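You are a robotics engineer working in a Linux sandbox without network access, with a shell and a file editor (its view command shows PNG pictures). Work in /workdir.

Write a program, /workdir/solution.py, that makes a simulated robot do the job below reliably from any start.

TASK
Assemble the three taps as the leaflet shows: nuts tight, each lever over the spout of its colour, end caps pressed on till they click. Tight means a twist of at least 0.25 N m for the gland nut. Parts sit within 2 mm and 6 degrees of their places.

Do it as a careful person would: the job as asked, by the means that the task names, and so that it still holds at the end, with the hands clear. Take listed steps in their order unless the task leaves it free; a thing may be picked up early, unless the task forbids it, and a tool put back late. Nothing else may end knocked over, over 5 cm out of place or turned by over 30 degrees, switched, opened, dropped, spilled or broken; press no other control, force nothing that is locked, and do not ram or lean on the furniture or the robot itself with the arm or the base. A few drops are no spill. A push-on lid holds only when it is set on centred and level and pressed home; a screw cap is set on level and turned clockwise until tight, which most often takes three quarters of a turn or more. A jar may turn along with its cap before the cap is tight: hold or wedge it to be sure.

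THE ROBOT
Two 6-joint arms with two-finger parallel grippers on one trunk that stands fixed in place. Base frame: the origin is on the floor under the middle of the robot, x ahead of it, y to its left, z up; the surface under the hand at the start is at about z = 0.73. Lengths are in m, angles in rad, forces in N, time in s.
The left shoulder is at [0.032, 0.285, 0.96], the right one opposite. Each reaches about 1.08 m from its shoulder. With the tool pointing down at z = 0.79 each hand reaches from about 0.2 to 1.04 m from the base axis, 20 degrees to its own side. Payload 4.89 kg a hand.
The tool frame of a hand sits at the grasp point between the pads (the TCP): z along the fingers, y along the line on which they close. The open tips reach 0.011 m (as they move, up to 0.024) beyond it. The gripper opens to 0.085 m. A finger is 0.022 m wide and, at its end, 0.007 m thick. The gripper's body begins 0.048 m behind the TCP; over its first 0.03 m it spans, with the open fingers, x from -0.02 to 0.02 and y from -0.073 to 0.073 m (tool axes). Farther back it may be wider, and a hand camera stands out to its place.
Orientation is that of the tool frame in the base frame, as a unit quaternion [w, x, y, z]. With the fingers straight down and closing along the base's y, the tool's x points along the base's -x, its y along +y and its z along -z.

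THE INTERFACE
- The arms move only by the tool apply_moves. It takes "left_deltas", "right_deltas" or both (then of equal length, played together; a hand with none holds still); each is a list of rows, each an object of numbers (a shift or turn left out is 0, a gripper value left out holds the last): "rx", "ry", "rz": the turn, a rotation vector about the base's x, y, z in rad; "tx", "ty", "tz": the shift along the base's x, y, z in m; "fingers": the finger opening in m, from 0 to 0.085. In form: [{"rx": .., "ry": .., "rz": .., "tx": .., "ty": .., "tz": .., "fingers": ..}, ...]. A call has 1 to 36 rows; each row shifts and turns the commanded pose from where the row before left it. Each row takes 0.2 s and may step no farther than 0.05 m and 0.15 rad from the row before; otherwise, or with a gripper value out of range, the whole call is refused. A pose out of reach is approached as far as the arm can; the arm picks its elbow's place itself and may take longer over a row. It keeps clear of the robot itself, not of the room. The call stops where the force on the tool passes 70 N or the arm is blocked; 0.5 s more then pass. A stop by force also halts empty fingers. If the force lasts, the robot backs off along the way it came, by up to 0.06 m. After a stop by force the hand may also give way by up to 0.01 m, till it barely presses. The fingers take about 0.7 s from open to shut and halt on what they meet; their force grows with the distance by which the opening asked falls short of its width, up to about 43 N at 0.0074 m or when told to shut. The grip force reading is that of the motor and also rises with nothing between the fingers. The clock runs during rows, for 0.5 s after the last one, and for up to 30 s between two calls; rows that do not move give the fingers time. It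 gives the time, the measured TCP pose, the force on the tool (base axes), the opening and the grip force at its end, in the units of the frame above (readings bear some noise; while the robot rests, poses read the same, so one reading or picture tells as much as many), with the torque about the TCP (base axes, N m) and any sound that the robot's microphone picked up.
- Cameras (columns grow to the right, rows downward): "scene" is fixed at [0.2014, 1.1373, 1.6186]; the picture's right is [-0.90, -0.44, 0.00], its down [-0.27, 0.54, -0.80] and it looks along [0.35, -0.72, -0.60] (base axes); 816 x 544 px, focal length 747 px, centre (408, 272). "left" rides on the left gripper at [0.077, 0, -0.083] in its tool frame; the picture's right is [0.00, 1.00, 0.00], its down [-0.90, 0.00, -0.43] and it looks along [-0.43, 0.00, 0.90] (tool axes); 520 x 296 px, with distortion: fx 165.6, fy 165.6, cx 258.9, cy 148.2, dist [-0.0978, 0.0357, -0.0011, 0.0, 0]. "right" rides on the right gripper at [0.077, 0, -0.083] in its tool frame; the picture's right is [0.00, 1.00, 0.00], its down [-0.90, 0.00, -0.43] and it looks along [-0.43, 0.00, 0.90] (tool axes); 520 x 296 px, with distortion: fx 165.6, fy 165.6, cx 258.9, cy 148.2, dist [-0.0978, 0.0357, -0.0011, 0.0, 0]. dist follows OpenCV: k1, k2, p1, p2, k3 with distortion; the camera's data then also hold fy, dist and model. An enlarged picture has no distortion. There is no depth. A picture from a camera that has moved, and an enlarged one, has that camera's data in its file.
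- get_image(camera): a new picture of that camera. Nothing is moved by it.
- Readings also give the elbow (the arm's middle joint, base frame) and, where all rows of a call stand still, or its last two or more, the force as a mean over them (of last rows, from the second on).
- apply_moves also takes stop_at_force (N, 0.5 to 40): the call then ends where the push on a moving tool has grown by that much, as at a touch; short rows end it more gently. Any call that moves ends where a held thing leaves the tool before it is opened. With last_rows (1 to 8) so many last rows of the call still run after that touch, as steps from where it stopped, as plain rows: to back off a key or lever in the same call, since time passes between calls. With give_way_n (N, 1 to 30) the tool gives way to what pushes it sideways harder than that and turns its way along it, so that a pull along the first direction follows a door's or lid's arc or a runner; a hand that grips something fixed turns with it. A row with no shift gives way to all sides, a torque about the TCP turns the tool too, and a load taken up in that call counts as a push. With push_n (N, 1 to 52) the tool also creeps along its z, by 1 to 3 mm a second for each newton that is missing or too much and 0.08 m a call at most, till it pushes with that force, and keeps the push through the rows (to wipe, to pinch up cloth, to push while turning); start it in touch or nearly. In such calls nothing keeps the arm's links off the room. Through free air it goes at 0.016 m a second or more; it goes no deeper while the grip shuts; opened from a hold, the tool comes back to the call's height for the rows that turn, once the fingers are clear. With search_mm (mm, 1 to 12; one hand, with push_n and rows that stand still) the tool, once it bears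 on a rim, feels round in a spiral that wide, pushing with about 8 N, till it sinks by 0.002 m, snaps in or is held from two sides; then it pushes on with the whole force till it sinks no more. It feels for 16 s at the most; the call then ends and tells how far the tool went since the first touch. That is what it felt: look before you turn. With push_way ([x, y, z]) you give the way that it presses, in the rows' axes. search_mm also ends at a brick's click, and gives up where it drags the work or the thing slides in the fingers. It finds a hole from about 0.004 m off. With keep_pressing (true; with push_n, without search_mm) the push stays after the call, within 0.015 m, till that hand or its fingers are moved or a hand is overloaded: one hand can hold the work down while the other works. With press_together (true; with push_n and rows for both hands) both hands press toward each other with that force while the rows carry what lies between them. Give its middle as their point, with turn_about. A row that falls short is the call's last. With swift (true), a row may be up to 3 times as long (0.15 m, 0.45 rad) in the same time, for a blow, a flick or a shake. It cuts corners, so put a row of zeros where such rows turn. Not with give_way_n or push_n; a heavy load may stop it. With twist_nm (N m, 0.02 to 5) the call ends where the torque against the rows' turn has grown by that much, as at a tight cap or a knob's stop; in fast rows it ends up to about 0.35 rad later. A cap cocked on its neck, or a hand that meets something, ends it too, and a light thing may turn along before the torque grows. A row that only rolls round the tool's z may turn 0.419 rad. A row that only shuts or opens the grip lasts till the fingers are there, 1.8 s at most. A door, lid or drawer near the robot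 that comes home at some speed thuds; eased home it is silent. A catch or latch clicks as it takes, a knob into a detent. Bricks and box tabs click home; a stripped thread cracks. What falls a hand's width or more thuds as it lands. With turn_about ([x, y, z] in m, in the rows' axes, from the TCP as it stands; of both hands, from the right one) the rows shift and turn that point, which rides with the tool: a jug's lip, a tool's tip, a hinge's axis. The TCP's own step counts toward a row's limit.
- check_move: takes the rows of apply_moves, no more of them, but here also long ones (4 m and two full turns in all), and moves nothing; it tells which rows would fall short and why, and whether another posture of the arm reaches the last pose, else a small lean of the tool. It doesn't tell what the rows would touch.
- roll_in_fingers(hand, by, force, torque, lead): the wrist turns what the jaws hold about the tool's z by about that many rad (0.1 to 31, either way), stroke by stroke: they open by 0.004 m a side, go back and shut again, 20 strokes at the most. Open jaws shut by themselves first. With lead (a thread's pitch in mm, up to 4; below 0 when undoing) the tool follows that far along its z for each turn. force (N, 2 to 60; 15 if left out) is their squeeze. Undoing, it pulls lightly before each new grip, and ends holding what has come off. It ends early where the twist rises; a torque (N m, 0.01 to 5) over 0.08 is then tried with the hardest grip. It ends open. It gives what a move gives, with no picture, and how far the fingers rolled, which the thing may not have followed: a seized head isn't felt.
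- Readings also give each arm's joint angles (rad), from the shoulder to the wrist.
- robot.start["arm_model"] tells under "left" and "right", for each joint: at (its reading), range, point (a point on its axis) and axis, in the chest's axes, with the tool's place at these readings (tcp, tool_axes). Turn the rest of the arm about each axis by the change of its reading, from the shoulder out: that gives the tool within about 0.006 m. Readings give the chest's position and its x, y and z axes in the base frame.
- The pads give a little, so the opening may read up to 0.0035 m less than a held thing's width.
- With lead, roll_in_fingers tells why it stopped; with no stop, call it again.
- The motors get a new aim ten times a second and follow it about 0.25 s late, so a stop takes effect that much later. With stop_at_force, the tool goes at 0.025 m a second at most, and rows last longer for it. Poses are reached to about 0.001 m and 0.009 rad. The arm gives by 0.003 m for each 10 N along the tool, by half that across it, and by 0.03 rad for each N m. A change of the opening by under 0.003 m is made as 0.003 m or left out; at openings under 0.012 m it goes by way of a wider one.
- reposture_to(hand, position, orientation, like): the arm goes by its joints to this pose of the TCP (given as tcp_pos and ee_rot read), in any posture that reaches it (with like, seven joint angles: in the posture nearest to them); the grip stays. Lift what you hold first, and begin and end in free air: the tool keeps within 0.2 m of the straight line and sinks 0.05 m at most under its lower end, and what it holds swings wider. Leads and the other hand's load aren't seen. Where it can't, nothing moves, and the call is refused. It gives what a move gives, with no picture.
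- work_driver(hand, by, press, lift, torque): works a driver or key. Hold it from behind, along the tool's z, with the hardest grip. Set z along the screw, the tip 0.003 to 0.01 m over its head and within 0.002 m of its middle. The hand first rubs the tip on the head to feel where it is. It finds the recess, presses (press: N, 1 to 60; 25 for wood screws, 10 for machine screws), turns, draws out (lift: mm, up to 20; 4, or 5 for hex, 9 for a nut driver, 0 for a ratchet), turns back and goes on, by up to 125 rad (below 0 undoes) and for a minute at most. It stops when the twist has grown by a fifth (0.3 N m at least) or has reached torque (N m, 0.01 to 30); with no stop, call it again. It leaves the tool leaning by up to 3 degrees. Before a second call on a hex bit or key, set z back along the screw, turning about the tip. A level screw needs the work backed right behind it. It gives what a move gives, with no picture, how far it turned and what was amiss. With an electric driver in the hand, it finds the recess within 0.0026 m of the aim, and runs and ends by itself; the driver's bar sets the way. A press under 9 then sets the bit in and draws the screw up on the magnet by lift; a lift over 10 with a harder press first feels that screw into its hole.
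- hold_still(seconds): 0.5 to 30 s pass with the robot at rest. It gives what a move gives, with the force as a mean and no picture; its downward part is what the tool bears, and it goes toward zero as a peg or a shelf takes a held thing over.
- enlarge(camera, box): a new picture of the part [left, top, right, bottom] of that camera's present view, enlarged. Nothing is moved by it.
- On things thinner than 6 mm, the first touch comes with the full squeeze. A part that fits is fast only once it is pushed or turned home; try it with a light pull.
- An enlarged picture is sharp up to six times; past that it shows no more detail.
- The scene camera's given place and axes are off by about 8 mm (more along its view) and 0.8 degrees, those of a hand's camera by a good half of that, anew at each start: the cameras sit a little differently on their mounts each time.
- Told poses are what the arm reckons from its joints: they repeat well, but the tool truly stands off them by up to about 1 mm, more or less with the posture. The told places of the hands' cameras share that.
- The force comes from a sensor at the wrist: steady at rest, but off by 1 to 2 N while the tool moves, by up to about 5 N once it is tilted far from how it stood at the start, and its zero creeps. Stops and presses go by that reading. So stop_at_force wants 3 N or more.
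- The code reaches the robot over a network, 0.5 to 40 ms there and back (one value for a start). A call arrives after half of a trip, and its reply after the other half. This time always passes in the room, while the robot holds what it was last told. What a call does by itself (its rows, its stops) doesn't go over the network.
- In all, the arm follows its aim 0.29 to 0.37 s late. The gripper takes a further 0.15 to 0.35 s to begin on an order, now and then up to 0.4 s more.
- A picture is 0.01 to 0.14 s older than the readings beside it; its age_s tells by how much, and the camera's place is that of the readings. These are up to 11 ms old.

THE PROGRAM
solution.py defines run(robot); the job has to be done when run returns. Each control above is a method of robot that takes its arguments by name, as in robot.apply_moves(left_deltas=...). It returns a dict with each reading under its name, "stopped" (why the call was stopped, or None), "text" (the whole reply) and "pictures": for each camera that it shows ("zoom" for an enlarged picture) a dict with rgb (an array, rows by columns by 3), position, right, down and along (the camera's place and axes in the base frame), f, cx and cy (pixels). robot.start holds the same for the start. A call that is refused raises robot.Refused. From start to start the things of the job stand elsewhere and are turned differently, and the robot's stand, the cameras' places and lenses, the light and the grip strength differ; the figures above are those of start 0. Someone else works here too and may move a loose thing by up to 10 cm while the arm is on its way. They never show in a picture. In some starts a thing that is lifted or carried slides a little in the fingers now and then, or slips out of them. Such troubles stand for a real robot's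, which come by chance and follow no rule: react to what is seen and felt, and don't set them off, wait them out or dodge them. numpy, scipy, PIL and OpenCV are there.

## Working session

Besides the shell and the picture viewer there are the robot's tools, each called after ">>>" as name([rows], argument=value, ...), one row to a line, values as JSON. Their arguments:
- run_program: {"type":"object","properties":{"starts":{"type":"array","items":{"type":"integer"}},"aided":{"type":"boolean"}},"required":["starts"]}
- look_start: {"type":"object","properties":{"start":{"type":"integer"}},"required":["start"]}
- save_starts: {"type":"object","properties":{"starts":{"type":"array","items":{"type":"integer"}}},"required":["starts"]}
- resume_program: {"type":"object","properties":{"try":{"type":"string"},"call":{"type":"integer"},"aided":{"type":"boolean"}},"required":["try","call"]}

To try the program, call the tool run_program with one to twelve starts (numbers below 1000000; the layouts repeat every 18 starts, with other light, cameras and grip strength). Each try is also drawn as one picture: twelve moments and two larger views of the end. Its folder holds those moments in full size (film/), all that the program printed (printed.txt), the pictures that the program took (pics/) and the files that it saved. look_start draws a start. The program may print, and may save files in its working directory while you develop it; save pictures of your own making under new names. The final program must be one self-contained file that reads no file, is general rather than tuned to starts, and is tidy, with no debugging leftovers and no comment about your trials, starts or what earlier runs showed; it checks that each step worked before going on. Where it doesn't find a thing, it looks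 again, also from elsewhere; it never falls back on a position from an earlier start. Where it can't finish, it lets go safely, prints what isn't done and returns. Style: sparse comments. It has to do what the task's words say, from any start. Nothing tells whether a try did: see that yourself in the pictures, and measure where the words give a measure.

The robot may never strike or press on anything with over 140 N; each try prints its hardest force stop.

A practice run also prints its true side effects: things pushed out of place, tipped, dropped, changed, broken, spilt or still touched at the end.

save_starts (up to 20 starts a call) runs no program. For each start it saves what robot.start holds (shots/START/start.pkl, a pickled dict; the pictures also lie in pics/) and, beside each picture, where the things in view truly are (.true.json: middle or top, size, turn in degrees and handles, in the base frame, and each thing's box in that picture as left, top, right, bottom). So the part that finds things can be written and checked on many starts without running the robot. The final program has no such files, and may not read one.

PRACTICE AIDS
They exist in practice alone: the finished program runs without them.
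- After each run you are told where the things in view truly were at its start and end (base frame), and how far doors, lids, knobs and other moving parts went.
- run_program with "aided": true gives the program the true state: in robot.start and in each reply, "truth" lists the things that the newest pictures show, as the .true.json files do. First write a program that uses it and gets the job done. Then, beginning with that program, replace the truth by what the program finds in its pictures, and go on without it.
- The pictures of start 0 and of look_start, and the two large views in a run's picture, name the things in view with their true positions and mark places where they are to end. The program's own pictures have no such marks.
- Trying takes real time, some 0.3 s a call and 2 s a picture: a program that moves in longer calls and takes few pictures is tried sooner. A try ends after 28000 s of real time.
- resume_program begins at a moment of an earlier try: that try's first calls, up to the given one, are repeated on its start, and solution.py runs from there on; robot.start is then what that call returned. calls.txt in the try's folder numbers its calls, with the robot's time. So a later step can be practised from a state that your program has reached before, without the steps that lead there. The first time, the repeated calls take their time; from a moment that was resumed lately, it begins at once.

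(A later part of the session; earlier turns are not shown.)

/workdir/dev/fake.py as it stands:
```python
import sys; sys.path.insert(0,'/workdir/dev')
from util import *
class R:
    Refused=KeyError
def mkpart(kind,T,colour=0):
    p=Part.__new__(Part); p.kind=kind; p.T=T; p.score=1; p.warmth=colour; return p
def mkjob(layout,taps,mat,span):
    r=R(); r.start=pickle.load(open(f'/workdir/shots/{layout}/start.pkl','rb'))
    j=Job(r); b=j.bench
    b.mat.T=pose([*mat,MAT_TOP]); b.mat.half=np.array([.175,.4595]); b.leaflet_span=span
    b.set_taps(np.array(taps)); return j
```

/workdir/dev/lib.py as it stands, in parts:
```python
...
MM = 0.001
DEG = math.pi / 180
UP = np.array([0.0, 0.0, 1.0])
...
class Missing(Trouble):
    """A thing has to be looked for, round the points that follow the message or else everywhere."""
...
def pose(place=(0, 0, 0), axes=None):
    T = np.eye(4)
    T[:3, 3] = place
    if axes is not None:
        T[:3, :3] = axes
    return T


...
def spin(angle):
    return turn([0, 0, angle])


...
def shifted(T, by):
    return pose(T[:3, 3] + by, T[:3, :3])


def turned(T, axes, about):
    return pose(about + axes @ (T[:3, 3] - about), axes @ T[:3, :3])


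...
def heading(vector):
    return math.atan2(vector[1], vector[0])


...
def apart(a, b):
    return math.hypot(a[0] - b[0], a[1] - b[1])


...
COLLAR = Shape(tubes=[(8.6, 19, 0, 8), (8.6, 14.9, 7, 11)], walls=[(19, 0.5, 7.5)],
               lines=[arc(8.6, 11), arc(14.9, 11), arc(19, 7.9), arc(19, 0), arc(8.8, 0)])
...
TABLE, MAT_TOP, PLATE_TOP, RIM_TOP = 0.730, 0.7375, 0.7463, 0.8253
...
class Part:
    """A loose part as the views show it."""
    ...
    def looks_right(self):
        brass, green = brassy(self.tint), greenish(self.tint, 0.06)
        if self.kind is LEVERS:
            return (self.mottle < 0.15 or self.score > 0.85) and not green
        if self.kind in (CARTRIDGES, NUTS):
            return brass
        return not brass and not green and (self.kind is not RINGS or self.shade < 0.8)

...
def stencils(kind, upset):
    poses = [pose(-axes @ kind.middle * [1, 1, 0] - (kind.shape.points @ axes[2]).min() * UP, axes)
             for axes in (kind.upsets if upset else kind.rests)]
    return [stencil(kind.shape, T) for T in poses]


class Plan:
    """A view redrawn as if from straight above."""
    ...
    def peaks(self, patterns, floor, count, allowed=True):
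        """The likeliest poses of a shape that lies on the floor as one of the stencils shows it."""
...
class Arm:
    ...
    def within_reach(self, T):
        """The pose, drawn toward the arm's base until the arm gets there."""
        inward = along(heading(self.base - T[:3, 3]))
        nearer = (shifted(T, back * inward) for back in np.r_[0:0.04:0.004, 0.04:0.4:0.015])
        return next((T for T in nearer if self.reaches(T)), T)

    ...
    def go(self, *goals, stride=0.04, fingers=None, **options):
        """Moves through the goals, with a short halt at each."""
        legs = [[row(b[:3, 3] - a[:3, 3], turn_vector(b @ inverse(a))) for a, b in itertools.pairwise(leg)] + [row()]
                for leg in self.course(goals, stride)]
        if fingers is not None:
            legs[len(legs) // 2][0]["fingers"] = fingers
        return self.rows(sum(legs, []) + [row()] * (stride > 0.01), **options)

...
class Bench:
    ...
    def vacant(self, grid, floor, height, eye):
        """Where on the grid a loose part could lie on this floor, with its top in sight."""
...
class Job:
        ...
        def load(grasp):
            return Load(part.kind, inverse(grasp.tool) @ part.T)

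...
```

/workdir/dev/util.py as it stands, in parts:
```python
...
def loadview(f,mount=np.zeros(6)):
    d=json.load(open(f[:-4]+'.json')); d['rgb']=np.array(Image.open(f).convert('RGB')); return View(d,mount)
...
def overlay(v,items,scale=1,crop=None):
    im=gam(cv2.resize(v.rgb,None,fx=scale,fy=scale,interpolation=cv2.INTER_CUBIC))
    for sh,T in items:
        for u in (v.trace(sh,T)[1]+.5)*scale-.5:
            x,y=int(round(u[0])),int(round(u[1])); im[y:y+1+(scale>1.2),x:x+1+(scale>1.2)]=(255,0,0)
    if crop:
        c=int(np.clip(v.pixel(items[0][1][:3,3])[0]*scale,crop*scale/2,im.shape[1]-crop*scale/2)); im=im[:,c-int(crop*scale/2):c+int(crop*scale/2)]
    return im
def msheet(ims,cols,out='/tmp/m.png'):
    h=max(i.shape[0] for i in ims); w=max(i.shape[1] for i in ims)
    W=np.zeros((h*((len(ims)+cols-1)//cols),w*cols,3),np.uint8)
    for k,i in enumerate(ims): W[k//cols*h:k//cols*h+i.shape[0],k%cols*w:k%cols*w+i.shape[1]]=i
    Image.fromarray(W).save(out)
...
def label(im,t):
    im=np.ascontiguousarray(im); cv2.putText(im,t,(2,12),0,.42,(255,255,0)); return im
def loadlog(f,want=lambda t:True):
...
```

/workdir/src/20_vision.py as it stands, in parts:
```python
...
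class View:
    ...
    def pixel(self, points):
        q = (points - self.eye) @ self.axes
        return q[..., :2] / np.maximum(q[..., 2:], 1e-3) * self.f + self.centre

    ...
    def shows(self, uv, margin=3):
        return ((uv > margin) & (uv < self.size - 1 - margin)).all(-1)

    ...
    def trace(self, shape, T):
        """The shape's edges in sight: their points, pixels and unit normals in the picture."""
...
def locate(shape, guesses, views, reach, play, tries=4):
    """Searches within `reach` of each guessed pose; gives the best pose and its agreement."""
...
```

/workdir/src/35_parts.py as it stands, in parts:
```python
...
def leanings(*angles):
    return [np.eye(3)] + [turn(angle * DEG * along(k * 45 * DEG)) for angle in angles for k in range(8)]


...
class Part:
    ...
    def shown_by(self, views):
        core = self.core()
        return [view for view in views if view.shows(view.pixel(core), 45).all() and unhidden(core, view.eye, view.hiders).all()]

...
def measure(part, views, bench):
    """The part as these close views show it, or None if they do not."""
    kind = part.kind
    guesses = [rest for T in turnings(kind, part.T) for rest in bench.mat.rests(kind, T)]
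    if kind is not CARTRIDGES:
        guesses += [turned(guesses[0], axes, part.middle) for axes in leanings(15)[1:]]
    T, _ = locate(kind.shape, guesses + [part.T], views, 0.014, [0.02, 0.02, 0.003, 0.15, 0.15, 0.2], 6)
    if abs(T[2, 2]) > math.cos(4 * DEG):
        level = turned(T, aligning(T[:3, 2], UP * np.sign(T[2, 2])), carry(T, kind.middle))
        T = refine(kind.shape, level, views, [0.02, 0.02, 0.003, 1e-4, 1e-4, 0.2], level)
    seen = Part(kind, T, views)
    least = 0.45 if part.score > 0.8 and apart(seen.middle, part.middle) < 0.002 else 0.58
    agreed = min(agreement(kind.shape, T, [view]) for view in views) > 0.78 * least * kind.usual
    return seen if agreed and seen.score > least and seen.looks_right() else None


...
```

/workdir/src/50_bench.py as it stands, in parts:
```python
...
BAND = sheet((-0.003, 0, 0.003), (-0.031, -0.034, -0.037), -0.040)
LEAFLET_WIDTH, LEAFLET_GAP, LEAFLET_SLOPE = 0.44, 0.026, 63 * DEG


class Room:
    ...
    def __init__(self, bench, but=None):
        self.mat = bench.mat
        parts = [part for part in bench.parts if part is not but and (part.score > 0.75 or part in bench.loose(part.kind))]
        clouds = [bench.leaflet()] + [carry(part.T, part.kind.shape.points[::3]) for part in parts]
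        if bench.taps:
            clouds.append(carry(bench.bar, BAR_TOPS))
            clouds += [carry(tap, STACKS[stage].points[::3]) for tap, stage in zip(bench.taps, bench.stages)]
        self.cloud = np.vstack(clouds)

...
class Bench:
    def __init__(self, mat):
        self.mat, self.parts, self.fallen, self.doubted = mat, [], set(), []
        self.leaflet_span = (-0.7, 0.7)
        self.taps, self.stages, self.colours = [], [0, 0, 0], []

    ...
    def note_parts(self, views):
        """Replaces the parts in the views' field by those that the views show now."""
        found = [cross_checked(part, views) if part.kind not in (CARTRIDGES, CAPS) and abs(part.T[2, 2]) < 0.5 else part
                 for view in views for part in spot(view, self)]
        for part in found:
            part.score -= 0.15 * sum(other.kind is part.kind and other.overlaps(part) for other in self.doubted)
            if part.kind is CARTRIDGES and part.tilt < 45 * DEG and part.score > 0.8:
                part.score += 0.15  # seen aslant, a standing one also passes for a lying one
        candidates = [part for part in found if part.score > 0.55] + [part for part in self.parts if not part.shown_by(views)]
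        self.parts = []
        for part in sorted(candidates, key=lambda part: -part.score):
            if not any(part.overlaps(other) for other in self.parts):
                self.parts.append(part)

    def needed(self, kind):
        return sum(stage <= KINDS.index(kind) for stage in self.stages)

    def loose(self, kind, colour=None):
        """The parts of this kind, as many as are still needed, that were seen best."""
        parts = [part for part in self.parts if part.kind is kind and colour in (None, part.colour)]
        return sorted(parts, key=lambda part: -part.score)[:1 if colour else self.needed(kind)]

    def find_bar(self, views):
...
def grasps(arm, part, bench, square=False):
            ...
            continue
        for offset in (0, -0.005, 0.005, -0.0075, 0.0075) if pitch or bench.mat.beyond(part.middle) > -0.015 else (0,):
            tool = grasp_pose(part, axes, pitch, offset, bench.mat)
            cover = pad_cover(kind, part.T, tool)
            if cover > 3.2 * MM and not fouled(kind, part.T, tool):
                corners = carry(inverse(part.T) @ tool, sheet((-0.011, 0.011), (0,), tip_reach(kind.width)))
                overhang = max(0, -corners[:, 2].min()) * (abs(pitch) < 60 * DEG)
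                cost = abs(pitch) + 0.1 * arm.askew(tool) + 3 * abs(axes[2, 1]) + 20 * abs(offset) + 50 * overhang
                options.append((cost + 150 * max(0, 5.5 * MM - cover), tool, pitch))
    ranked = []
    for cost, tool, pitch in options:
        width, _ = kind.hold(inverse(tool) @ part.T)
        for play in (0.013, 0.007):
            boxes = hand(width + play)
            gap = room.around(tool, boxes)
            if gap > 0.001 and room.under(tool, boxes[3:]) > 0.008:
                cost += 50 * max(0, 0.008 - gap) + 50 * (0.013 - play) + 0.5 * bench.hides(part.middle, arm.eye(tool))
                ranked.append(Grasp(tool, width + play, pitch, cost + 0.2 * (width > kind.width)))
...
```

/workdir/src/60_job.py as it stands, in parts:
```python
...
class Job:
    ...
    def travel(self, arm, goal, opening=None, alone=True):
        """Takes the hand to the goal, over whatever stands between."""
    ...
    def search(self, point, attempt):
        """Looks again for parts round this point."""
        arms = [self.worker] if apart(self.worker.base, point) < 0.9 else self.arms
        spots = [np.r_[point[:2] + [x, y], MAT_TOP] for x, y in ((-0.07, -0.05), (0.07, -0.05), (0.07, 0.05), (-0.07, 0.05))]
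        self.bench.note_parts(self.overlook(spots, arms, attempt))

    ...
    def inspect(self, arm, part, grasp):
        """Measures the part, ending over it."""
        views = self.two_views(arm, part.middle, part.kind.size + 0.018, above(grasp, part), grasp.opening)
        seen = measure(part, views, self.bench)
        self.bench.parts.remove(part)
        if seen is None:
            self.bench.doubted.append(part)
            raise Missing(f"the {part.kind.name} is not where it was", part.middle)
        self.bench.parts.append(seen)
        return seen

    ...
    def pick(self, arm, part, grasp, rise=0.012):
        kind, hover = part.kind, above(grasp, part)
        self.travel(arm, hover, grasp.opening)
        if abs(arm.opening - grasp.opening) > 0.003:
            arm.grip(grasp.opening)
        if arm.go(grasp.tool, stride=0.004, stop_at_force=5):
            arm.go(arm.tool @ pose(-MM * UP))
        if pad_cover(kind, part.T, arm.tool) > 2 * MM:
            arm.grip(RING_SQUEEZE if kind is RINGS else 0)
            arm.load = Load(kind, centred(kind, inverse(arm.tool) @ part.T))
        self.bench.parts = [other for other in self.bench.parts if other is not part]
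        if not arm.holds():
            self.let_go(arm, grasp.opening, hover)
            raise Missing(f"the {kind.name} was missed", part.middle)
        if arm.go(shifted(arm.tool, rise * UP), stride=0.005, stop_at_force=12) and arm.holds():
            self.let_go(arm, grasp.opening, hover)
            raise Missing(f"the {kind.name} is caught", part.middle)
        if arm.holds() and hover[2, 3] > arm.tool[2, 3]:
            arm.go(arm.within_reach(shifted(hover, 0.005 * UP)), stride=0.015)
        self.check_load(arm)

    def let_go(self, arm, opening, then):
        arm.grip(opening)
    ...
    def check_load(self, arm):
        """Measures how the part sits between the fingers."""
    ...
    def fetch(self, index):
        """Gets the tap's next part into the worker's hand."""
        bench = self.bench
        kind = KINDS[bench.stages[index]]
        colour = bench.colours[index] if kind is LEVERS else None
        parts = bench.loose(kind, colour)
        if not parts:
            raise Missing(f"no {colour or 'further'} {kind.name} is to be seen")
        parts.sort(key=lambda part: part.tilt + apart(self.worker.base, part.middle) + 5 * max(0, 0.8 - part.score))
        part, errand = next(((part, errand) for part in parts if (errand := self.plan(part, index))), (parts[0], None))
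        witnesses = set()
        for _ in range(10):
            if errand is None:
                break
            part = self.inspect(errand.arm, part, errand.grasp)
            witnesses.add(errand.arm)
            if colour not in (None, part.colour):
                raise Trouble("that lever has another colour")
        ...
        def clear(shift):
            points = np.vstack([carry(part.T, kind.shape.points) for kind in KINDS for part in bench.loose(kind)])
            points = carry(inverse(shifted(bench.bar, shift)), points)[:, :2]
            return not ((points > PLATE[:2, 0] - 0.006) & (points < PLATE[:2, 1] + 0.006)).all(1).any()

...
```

```bash
cd /workdir && grep calibrated runs/026_start202/trace.txt | cut -c1-150; cat > /tmp/t.py <<'EOF'
import sys,re; sys.path.insert(0,'/workdir/dev')
from fake import *
d='/workdir/runs/026_start202/'
def nums(s): return np.array([float(x) for x in re.findall(r'-?\d+\.?\d*',s)])
tr=open(d+'trace.txt').read().split('\n')
mr=nums([l for l in tr if 'calibrated right' in l][0].split('right')[1])[:6]/1000
cl=nums([l for l in tr if 'calibrated left' in l][0].split('left')[1])/1000
j=mkjob(4,cl[6:].reshape(3,3)[::-1],(0.7047,0.2428),(-.22,.25)); b=j.bench; b.stages=[4,4,3]
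P=np.array([0.750,-0.112,0.743]); ims=[]
for f in sorted(glob.glob(d+'pics/*_zoom.png'),key=lambda f:int(f.split('/')[-1].split('_')[0])):
    jj=json.load(open(f[:-4]+'.json'))
    if jj['f']>420 or jj['position'][2]<1.03: continue
    v=loadview(f,mr if jj['position'][1]<0 else cl[:6])
    if not v.shows(v.pixel(P),10): continue
    T,s=locate(COLLAR,[pose(P-[0,0,.0055])],[v],0.008,[0.01,0.01,0.002,0.02,0.02,0.1]); p=Part(COLLARS,T,[v])
    plan=Plan(v); peaks=plan.peaks(stencils(COLLARS,False),MAT_TOP-.002,8,b.vacant(plan.grid,MAT_TOP-.002,COLLARS.height,v.eye))
    near=[(k,round(apart(q[:3,3],P)*1000),Part(COLLARS,q,[v]).looks_right()) for k,q in enumerate(peaks) if apart(q[:3,3],P)<0.02]
    print(f.split('/')[-1],'s%.2f'%p.score,p.tint,p.looks_right(),near,v.pixel(P).round())
    ims.append(label(overlay(v,[(COLLAR,T)]),f.split('/')[-1]))
msheet(ims[:12],4)
EOF
python3 /tmp/t.py
```

```text
    83 calibrated left [-0.2  1.9 -5.3  1.4  0.9 -4.9] [742.5 149.1 825.9 740.1 243.9 825.8 737.7 338.9 825.6]
   146 calibrated right [-3.1 -1.5 -1.7 -1.1 -0.7 -1.3] [ 581.7 -104.9  738.4]
007_zoom.png s0.99 [0.32 0.32 0.35] True [(0, 3, True), (7, 15, True)] [381. 211.]
017_zoom.png s1.10 [0.35 0.33 0.32] True [(1, 3, True), (4, 16, True)] [70. 26.]
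019_zoom.png s0.99 [0.33 0.32 0.35] True [(0, 2, True), (6, 16, True)] [143. 222.]
088_zoom.png s0.91 [0.34 0.32 0.33] True [(1, 8, True), (6, 10, True)] [ 47. 175.]
350_zoom.png s0.98 [0.35 0.34 0.32] True [(0, 3, True), (2, 14, True)] [432. 246.]
356_zoom.png s0.94 [0.33 0.33 0.34] True [(0, 0, True)] [278.  75.]
358_zoom.png s0.94 [0.27 0.31 0.43] True [(0, 1, True)] [148. 196.]
360_zoom.png s0.97 [0.27 0.31 0.42] True [(0, 3, True), (2, 15, True)] [ 36. 279.]
528_zoom.png s0.93 [0.33 0.33 0.34] True [(0, 1, True)] [217.  68.]
530_zoom.png s0.89 [0.26 0.3  0.44] True [(0, 1, True)] [324. 259.]
609_zoom.png s0.92 [0.33 0.33 0.33] True [(0, 1, True)] [276.  59.]
611_zoom.png s0.88 [0.26 0.3  0.44] True [(0, 1, True)] [240. 276.]
```

View /tmp/m.png

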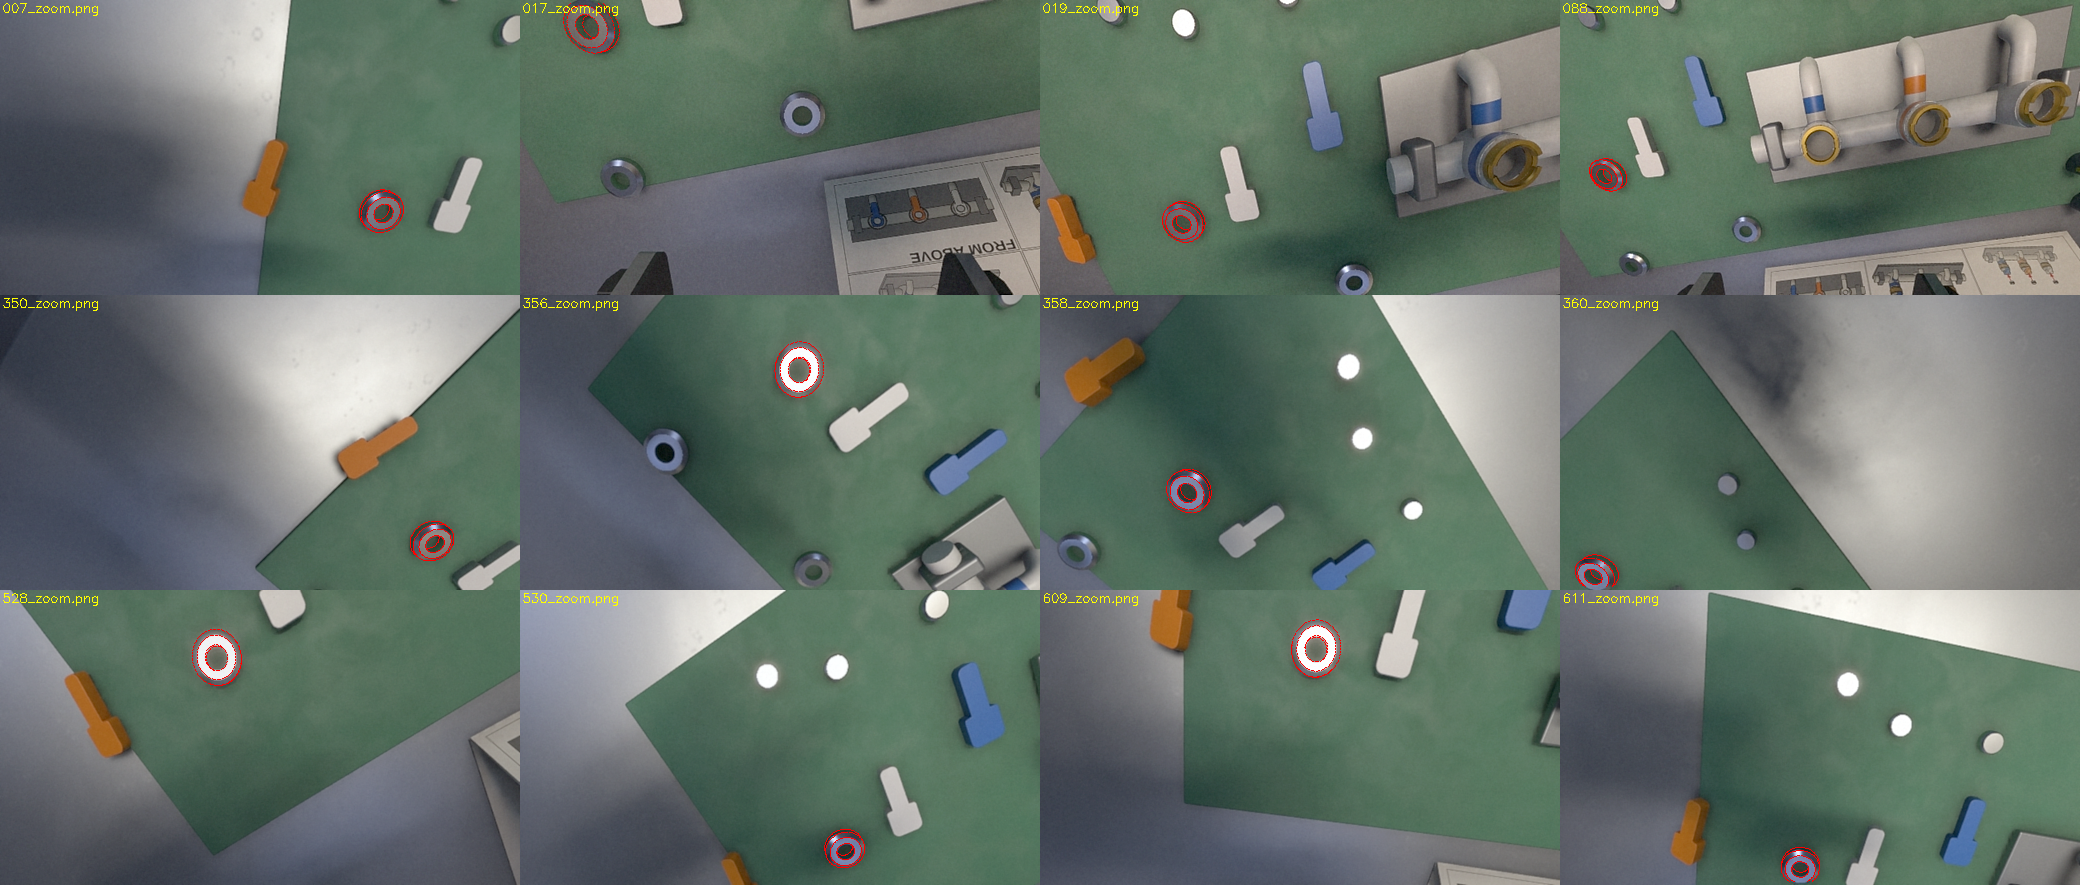

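```bash
cd /workdir && awk '($1==790 || $1==1219 || $1==146) && !/collar/' runs/026_start202/trace.txt | grep -E "lever|cap|nut|ring" | cut -c1-110; cat src/30_shapes.py | sed -n '/^def arc/,$p' | tail -42
```

```text
   146      sealing ring [654.1 632.5 741.2] tilt0 yaw-0 s1.14 w0.06 sh0.63
   146      sealing ring [791.5 572.5 741.2] tilt0 yaw0 s1.11 w0.06 sh0.56
   146      sealing ring [738.7 452.8 741.6] tilt0 yaw0 s1.09 w0.05 sh0.56
   146      gland nut [589.7 398.  746.6] tilt0 yaw0 s1.08 w0.38 sh2.33
   146      gland nut [517.4 355.4 745.5] tilt16 yaw-0 s1.03 w0.36 sh0.84
   146      lever [680.8  32.9 743.7] tilt0 yaw-88 s1.14 w-0.35 sh1.50
   146      lever [ 733.5 -223.5  739. ] tilt17 yaw-100 s1.05 w0.59 sh1.37
   146      lever [726.3 -50.3 743.4] tilt0 yaw-92 s1.00 w0.04 sh2.14
   146      lever [ 631.5 -229.4  739.2] tilt9 yaw-98 s0.61 w0.02 sh1.22
   146      end cap [600.4  25.5 742.8] tilt0 yaw0 s0.84 w0.02 sh1.66
   146      end cap [ 582.  -105.7  742.7] tilt0 yaw-0 s0.83 w0.03 sh1.40
   146      end cap [603.4 -54.9 742.8] tilt0 yaw0 s0.77 w0.00 sh2.74
   790      gland nut [415.9 551.4 739.3] tilt0 yaw-180 s1.08 w0.42 sh1.03
   790      lever [ 732.4 -220.2  743.5] tilt23 yaw-102 s1.09 w0.55 sh1.54
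   790      lever [725.9 -49.7 743.2] tilt1 yaw-92 s1.08 w0.03 sh2.17
   790      lever [681.   34.  743.1] tilt0 yaw-88 s1.07 w-0.24 sh1.68
   790      end cap [ 749.3 -111.8  742.7] tilt0 yaw-0 s0.98 w0.03 sh0.81
   790      end cap [ 581.5 -105.   742.8] tilt0 yaw0 s0.95 w-0.00 sh3.12
   790      end cap [602.3 -54.5 742.8] tilt0 yaw0 s0.94 w0.00 sh3.19
   790      end cap [600.4  25.4 742.7] tilt0 yaw0 s0.84 w0.00 sh2.78
   790 MOUNT gland nut 2  real 1393 cpu 216
  1219      gland nut [256.8 457.5 750.8] tilt99 yaw0 s0.66 w0.51 sh0.89
  1219      lever [681.7  33.7 743.2] tilt0 yaw-88 s1.11 w-0.36 sh1.61
  1219      lever [ 732.1 -221.3  741.2] tilt17 yaw-101 s1.08 w0.56 sh1.26
  1219      lever [726.3 -50.6 743.7] tilt0 yaw-92 s1.00 w0.04 sh2.14
  1219      end cap [ 581.5 -105.   742.7] tilt0 yaw-0 s0.98 w-0.00 sh3.05
  1219      end cap [ 749.6 -112.2  742.7] tilt0 yaw-0 s0.97 w0.04 sh0.81
  1219      end cap [600.6  25.5 742.6] tilt0 yaw-0 s0.88 w0.06 sh2.20
  1219      end cap [603.  -54.8 742.6] tilt0 yaw-0 s0.82 w-0.18 sh1.73
    half = np.r_[[(0, 13.4, z)], arc(6.1, z, 90, 0, (7.3, 7.3)), arc(2.8, z, 0, -90, (10.6, -10.7)),
                 [(7.5, -13.5, z)], arc(5.5, z, 0, -90, (2, -46.6)), [(0, -52.1, z)]]
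    return [half, half * [-1, 1, 1]]


SIGNS = (-1, 1)
SPINDLE = ([arc(7.9, 50), arc(7.1, 51.3), rectangle(-3.8, 3.8, -3.8, 3.8, 64.9), arc(2, 72.7)]
           + [[(3.8 * a, 3.8 * b, 51.3), (3.8 * a, 3.8 * b, 64.9)] for a in SIGNS for b in SIGNS])
LUGS = ([[(12 * a, -2.3, z), (15.6 * a, -2.3, z), (15.6 * a, 2.3, z), (12 * a, 2.3, z)]
         for a in SIGNS for z in (21.5, 25.7)]
        + [[(15.6 * a, 2.3 * b, 21.5), (15.6 * a, 2.3 * b, 25.7)] for a in SIGNS for b in SIGNS])
RING_EDGES = [arc(14.5, 0.4), arc(14.5, 7.3), arc(9.6, 7.8), arc(8.7, 6.7), arc(8.7, 0.8)]

# Each part has its origin in the middle of its foot; the lever's is under its socket, with the handle along -y.
CARTRIDGE = Shape(tubes=[(0, 11.8, 0, 26.2), (0, 7.9, 26, 50.5), (0, 2.8, 64.5, 72.4)],
                  blocks=[(-3.8, 3.8, -3.8, 3.8, 50, 64.9), (-15.6, 15.6, -2.3, 2.3, 21.5, 25.7)],
                  lines=[arc(11.8, 0), arc(11.8, 26.2), arc(7.9, 26.3)] + SPINDLE + LUGS,
                  walls=[(11.8, 0, 26), (7.9, 26.5, 50), (2.8, 65, 71)])
RING = Shape(tubes=[(8.9, 14.5, 0, 7.6)], walls=[(14.5, 0.5, 7)], lines=RING_EDGES)
NUT = Shape(tubes=[(8.9, 21.2, 16.5, 20), (17, 21.4, 0, 17)], walls=[(21.7, 0.5, 17)],
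            lines=[arc(21.1, 19.8), arc(8.9, 19.8), arc(21.6, 0.4), arc(17, 0)])
COLLAR = Shape(tubes=[(8.6, 19, 0, 8), (8.6, 14.9, 7, 11)], walls=[(19, 0.5, 7.5)],
               lines=[arc(8.6, 11), arc(14.9, 11), arc(19, 7.9), arc(19, 0), arc(8.8, 0)])
LEVER = Shape(blocks=[(-13.4, 13.4, -10.7, 7.3, 0, 13.3), (-11.4, 11.4, -13, 11.4, 0, 13.3),
                      (-7.5, 7.5, -46.6, 13.4, 0, 13.3), (-5.5, 5.5, -51, 0, 0, 13.3)],
              lines=lever_outline(0.3) + lever_outline(13.3))
CAP = Shape(tubes=[(0, 9.5, 0, 9.2), (0, 8, 9, 10.8)], walls=[(9.6, 0.5, 9)],
            lines=[arc(8, 10.8), arc(9.6, 9.2), arc(9.3, 0), arc(4.05, 0)])
# A housing's origin is in the middle of its rim, with the slots along x and the spout along -y.
HOUSING = Shape(tubes=[(13.75, 16.5, -13, 0), (12.6, 19, -60, -13)],
                lines=[arc(r, 0, a + 16, a + 164) for r in (16.5, 13.75) for a in (0, 180)])
# The bar's origin is that of its middle housing; its blocks are the plate, pipe, brackets, housings and spouts.
BAR = Shape(blocks=[(-165, 165, -76, 44, -88, -79), (-172, 172, -14, 14, -88, -50)]
            + [(x - 8, x + 8, -22, 22, -88, -42) for x in (-140, 140)]
            + [(x - 19, x + 19, -19, 19, -88, -13) for x in (-95, 0, 95)]
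            + [(x - 10, x + 10, -70, 0, -70, -28) for x in (-95, 0, 95)])
PLATE = BAR.blocks[0]


def oval_ring(width):
    """The ring, squeezed to this width along y."""
    return Shape(tubes=[(8.9, 13, 0, 7.6)], lines=[edge * [1, width / 0.029, 1] for edge in RING_EDGES])
```

```bash
cd /workdir && python3 - <<'EOF'
def sub(f,a,b,n=1):
    s=open(f).read(); assert s.count(a)==n,(f,a,s.count(a)); open(f,'w').write(s.replace(a,b))
P,B,J='src/35_parts.py','src/50_bench.py','src/60_job.py'
sub(B,'''        """Replaces the parts in the views' field by those that the views show now."""
''','''        """Takes in the parts that the views show; of those they no longer show, the well-seen ones stay on trial."""
        def rank(part):  # the hole in a larger part passes for an end cap
            return part.score > 0.85 and part.kind is not CAPS, part.score

''')
sub(B,'''        candidates = [part for part in found if part.score > 0.55] + [part for part in self.parts if not part.shown_by(views)]
        self.parts = []
        for part in sorted(candidates, key=lambda part: -part.score):
''','''        for part in self.parts:
            if part.shown_by(views):
                part.score = ON_TRIAL if part.score >= ON_TRIAL and part.tilt < 45 * DEG else 0
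        candidates = [part for part in found + self.parts if part.score > 0.55 and self.needed(part.kind)]
        self.parts = []
        for part in sorted(candidates, key=rank, reverse=True):
''')
sub(B,"LEAFLET_WIDTH, LEAFLET_GAP, LEAFLET_SLOPE = 0.44, 0.026, 63 * DEG\n","LEAFLET_WIDTH, LEAFLET_GAP, LEAFLET_SLOPE = 0.44, 0.026, 63 * DEG\nON_TRIAL = 0.74\n")
sub(B,'''    def loose(self, kind, colour=None):
        """The parts of this kind, as many as are still needed, that were seen best."""
        parts = [part for part in self.parts if part.kind is kind and colour in (None, part.colour)]
        return sorted(parts, key=lambda part: -part.score)[:1 if colour else self.needed(kind)]
''','''    def loose(self, kind, colour=None, spare=0):
        """The parts of this kind, as many as are still needed, that were seen best."""
        parts = [part for part in self.parts if part.kind is kind and colour in (None, part.colour)]
        return sorted(parts, key=lambda part: -part.score)[:spare + (1 if colour else self.needed(kind))]
''')
sub(B,'''        parts = [part for part in bench.parts if part is not but and (part.score > 0.75 or part in bench.loose(part.kind))]
''','''        parts = [part for part in bench.parts if part is not but and bench.needed(part.kind)
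                 and (part.score > 0.75 or part in bench.loose(part.kind))]
''')
sub(J,'''        part, errand = next(((part, errand)''','''        parts += bench.loose(kind, colour, 2)[len(parts):]
        part, errand = next(((part, errand)''')
sub(J,'''        bench.doubted.append(part)
        raise Missing(f"the {kind.name} cannot''','''        part.score -= 0.1
        bench.doubted.append(part)
        raise Missing(f"the {kind.name} cannot''')
sub(P,'''        guesses += [turned(guesses[0], axes, part.middle) for axes in leanings(15)[1:]]
''','''        guesses += [turned(guesses[0], axes, part.middle) for axes in leanings(15)[1:]]
    elif part.tilt > 45 * DEG:
        guesses += [turned(T, spin(angle), part.middle) for T in guesses[::3] for angle in (-0.4, -0.2, 0.2, 0.4)]
''')
sub(P,'''    least = 0.45 if part.score > 0.8 and apart(seen.middle, part.middle) < 0.002 else 0.58
''','''    expected = part.score > 0.8 and apart(seen.middle, part.middle) < 0.002
    least = 0.45 if expected or kind is CAPS and abs(T[2, 2]) < 0.5 else 0.58
''')
EOF
cat > /tmp/rings.py <<'EOF'
import glob,re
for f in sorted(glob.glob('/workdir/runs/02[356]_*/trace.txt')):
    L=open(f).read().split('\n'); ring=False; out=[]; G=None; cur=None
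    for l in L:
        if 'MOUNT' in l: ring='ring' in l
        m=re.search(r"'fingers': 0.0\}.* o 1[56]\.\d g (\d+)",l)
        if m and not G: G=m.group(1)
        if not ring: continue
        if ' pick ' in l: cur=[]; out.append(cur)
        m=re.search(r"('fingers': 0.025|'stop_at_force': 12).* o ([\d.]+) g (\d+)(.*)",l)
        if m: cur.append(('L' if '12' in m.group(1) else '')+'%s/%s'%(m.group(2),m.group(3))+('!' if 'left the' in m.group(4) else ''))
        if 'TROUBLE' in l and cur is not None and 'not where' not in l: cur.append('X')
    print(f.split('/')[-2][4:],G,' | '.join(' '.join(c) for c in out))
EOF
python3 /tmp/rings.py
```

```text
start150 20 26.7/4 L26.7/3 | 25.2/6 L24.3/0! X | 26.4/3 L26.4/3 | 26.4/2 X | 26.4/3 L26.4/3 | 26.7/3 L26.4/3 X | 26.7/2 L26.7/3
start151 30 26.2/4 L26.2/4 | 26.2/4 L26.2/4 X | 26.2/4 L26.2/4
start152 28 25.8/4 L25.8/4 | 24.3/18 L25.1/0! X | 26.2/3 L26.2/4 | 26.2/4 L26.2/4
start153 40 26.0/4 L26.0/5 | 26.4/4 L26.0/4 | 26.0/4 L26.0/4
start154 43 25.6/4 L25.6/4 | 26.4/4! L24.3/0! X | 26.4/4! L26.4/4 | 26.4/4 L26.4/4
start156 34 25.8/4 L25.8/4 | 25.8/3 L25.8/3 | 25.8/4 L25.8/3
start157 38 25.5/3 L25.5/4 | 26.0/5 L26.0/4 | 26.0/5 L26.0/4
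start158 24 26.4/3 L26.4/3 | 26.7/3 L26.7/4 | 26.4/3 L26.4/3
start159 34 26.4/4 L26.4/4 | 26.8/4 L26.4/3 | 26.4/3 L26.4/3
start160 28 26.4/3 L26.4/4 | 26.4/4 L26.4/3 | 34.8/0! X | 27.6/0! X | 25.6/3 L25.6/4
start161 34 25.9/4 L25.9/4 | 25.9/4 L25.9/4 | 25.9/3 L25.9/3
start162 44 25.5/6 L25.5/5 | 26.1/4 L26.1/4 | 26.1/3 L26.1/4
start163 28 25.9/4 L25.9/3 | 26.3/4 L26.3/4 | 27.4/3 L27.4/4
start165 24 26.5/4 L26.9/4 | 26.9/3 L26.9/3 | 26.5/3 L26.5/3
start166 41 26.1/4 L26.1/4 | 26.4/5 L26.4/4 | 26.1/4 L26.1/3
start167 26 26.0/3 L26.0/3 | 26.0/4 L26.0/3 | 26.4/4 L26.4/3 | 26.4/3 L26.4/3
start168 29 26.5/4 L26.5/4 | 26.8/4 L26.8/4 | 26.5/3 L26.0/3 | 26.0/3 L26.0/3
start169 26 26.2/4 L26.2/4 | 26.9/3 L26.9/4 | 22.4/16 X | 25.9/4 L25.9/6
start170 33 25.8/4 L25.8/4 | 25.8/3 L25.8/4 | 25.8/4 L25.8/4
start171 38 25.9/4 L25.9/5 | 26.2/4 L26.2/4 | 26.2/4 L26.2/4
start174 40 25.9/4 L25.9/4 | 25.9/4 L25.9/4 | 25.5/4 L25.5/4
start186 32 26.4/5 L26.4/4 | 26.8/3 L26.8/3 | 26.4/3 L26.4/2 | 26.0/3 L26.0/3 X | 26.0/4 L26.0/3
start189 27 26.5/4 L26.5/4 X | 26.5/3 L26.5/3 | 26.5/3 L26.5/4 | 26.5/4 L26.5/4
start198 35 26.0/4 L26.0/5 | 27.2/2! 28.3/1 X | 27.9/0! 25.6/5 L25.6/4 | 27.2/1! 26.4/3 L25.6/0! X | 26.4/2! 25.3/6 L29.3/2! X | 26.8/3! 26.4/2! 20.7/19 X | 25.6/4 L25.6/4
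start200 45 25.6/6 L25.6/6 | 26.4/4 L26.4/4 | 25.9/2 L25.9/3
start201 36 
start202 42 25.9/4 L25.9/4 | 26.4/4 L26.4/4 | 25.9/3 L25.9/3
start203 34 25.9/3 L25.9/3 | 25.9/4 L25.9/4 | 26.4/4 L25.9/4 | 26.4/4 L26.4/3
start204 45 25.1/6 L25.1/6 | 26.5/4 L26.5/4 | 25.7/3 L25.7/3
start205 44 26.0/5 L26.0/4 | 26.5/5 L25.6/6 | 26.5/4 L26.5/4
start206 30 26.0/4 L26.0/4 | 26.4/4 L26.0/4 | 26.0/4 L26.0/4
start207 36 26.0/4 L26.0/4 | 26.4/4 L26.4/3 | 26.4/4 L26.4/4
start209 25 26.5/4 L26.5/4 | 26.7/2 L26.7/3 | 24.4/0 X | 26.7/3 L26.7/3 | 26.5/3 L26.5/3 | 26.5/3 L26.5/3
start210 41 26.0/5 L26.0/5 | 26.0/4 L26.0/4 | 25.6/4 L25.6/3
start213 31 26.4/4 L26.4/4 | 26.7/3 L26.4/3 X | 26.1/3 L26.1/2
```

```bash
cd /workdir && python3 - <<'EOF'
def sub(f,a,b,n=1):
    s=open(f).read(); assert s.count(a)==n,(f,a,s.count(a)); open(f,'w').write(s.replace(a,b))
P,B,J='src/35_parts.py','src/50_bench.py','src/60_job.py'
sub(B,'''        self.mat, self.parts, self.fallen, self.doubted = mat, [], set(), []
''','''        self.mat, self.parts, self.fallen = mat, [], set()
        self.doubted, self.failed_grasps = [], []
''')
sub(B,'''                options.append((cost + 150 * max(0, 5.5 * MM - cover), tool, pitch))
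''','''                cost += 0.2 * sum(np.allclose(tool, failed, atol=0.08) for failed in bench.failed_grasps)
                options.append((cost + 150 * max(0, 5.5 * MM - cover), tool, pitch))
''')
sub(J,'''        self.travel(arm, hover, grasp.opening)
        if abs(arm''','''        self.travel(arm, hover, grasp.opening)
        self.bench.failed_grasps.append(grasp.tool)
        if abs(arm''')
sub(J,'''            arm.go(arm.within_reach(shifted(hover, 0.005 * UP)), stride=0.015)
        self.check_load(arm)
''','''            arm.go(arm.within_reach(shifted(hover, 0.005 * UP)), stride=0.015)
        self.check_load(arm)
        self.bench.failed_grasps.clear()
''')
EOF
dev/build.sh dev/trace.py && python3 - <<'EOF'
import sys; sys.path.insert(0,'/workdir/dev')
from fake import *
L=loadlog('/workdir/runs/026_start206/log.pkl',lambda t:t.startswith('measure cartridge FAIL'))
j=mkjob(8,np.array([[794,283,825.5],[792,188,825.5],[790,93,825.5]])/1000,(0.7558,0.1894),(-.23,.24)); b=j.bench
t,s,T,vs=L[1]
p=mkpart(CARTRIDGES,T); t0=time.time(); r=measure(p,vs,b); print(time.time()-t0, r and (r.middle*1000,r.score,heading(r.T[:3,2])/DEG), heading(T[:3,2])/DEG)
L=loadlog('/workdir/runs/026_start198/log.pkl',lambda t:t.startswith('measure end cap FAIL'))
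j=mkjob(0,np.array([[721,230,825.5],[753,140,825.5],[785,50,825.5]])/1000,(0.7555,0.1345),(-.24,.23)); b=j.bench
for t,s,T,vs in L:
    p=mkpart(CAPS,T); p.score=.7; r=measure(p,vs,b); print(r and (r.middle*1000,r.score))
EOF
```

```text
0.660062313079834 (array([734.96, 431.06, 748.88]), 1.0947212, 168.11591417230835) 178.62821225890553
(array([609.87,  82.82, 748.12]), 0.5289742)
(array([609.79,  82.94, 747.71]), 0.5452376)
None
```

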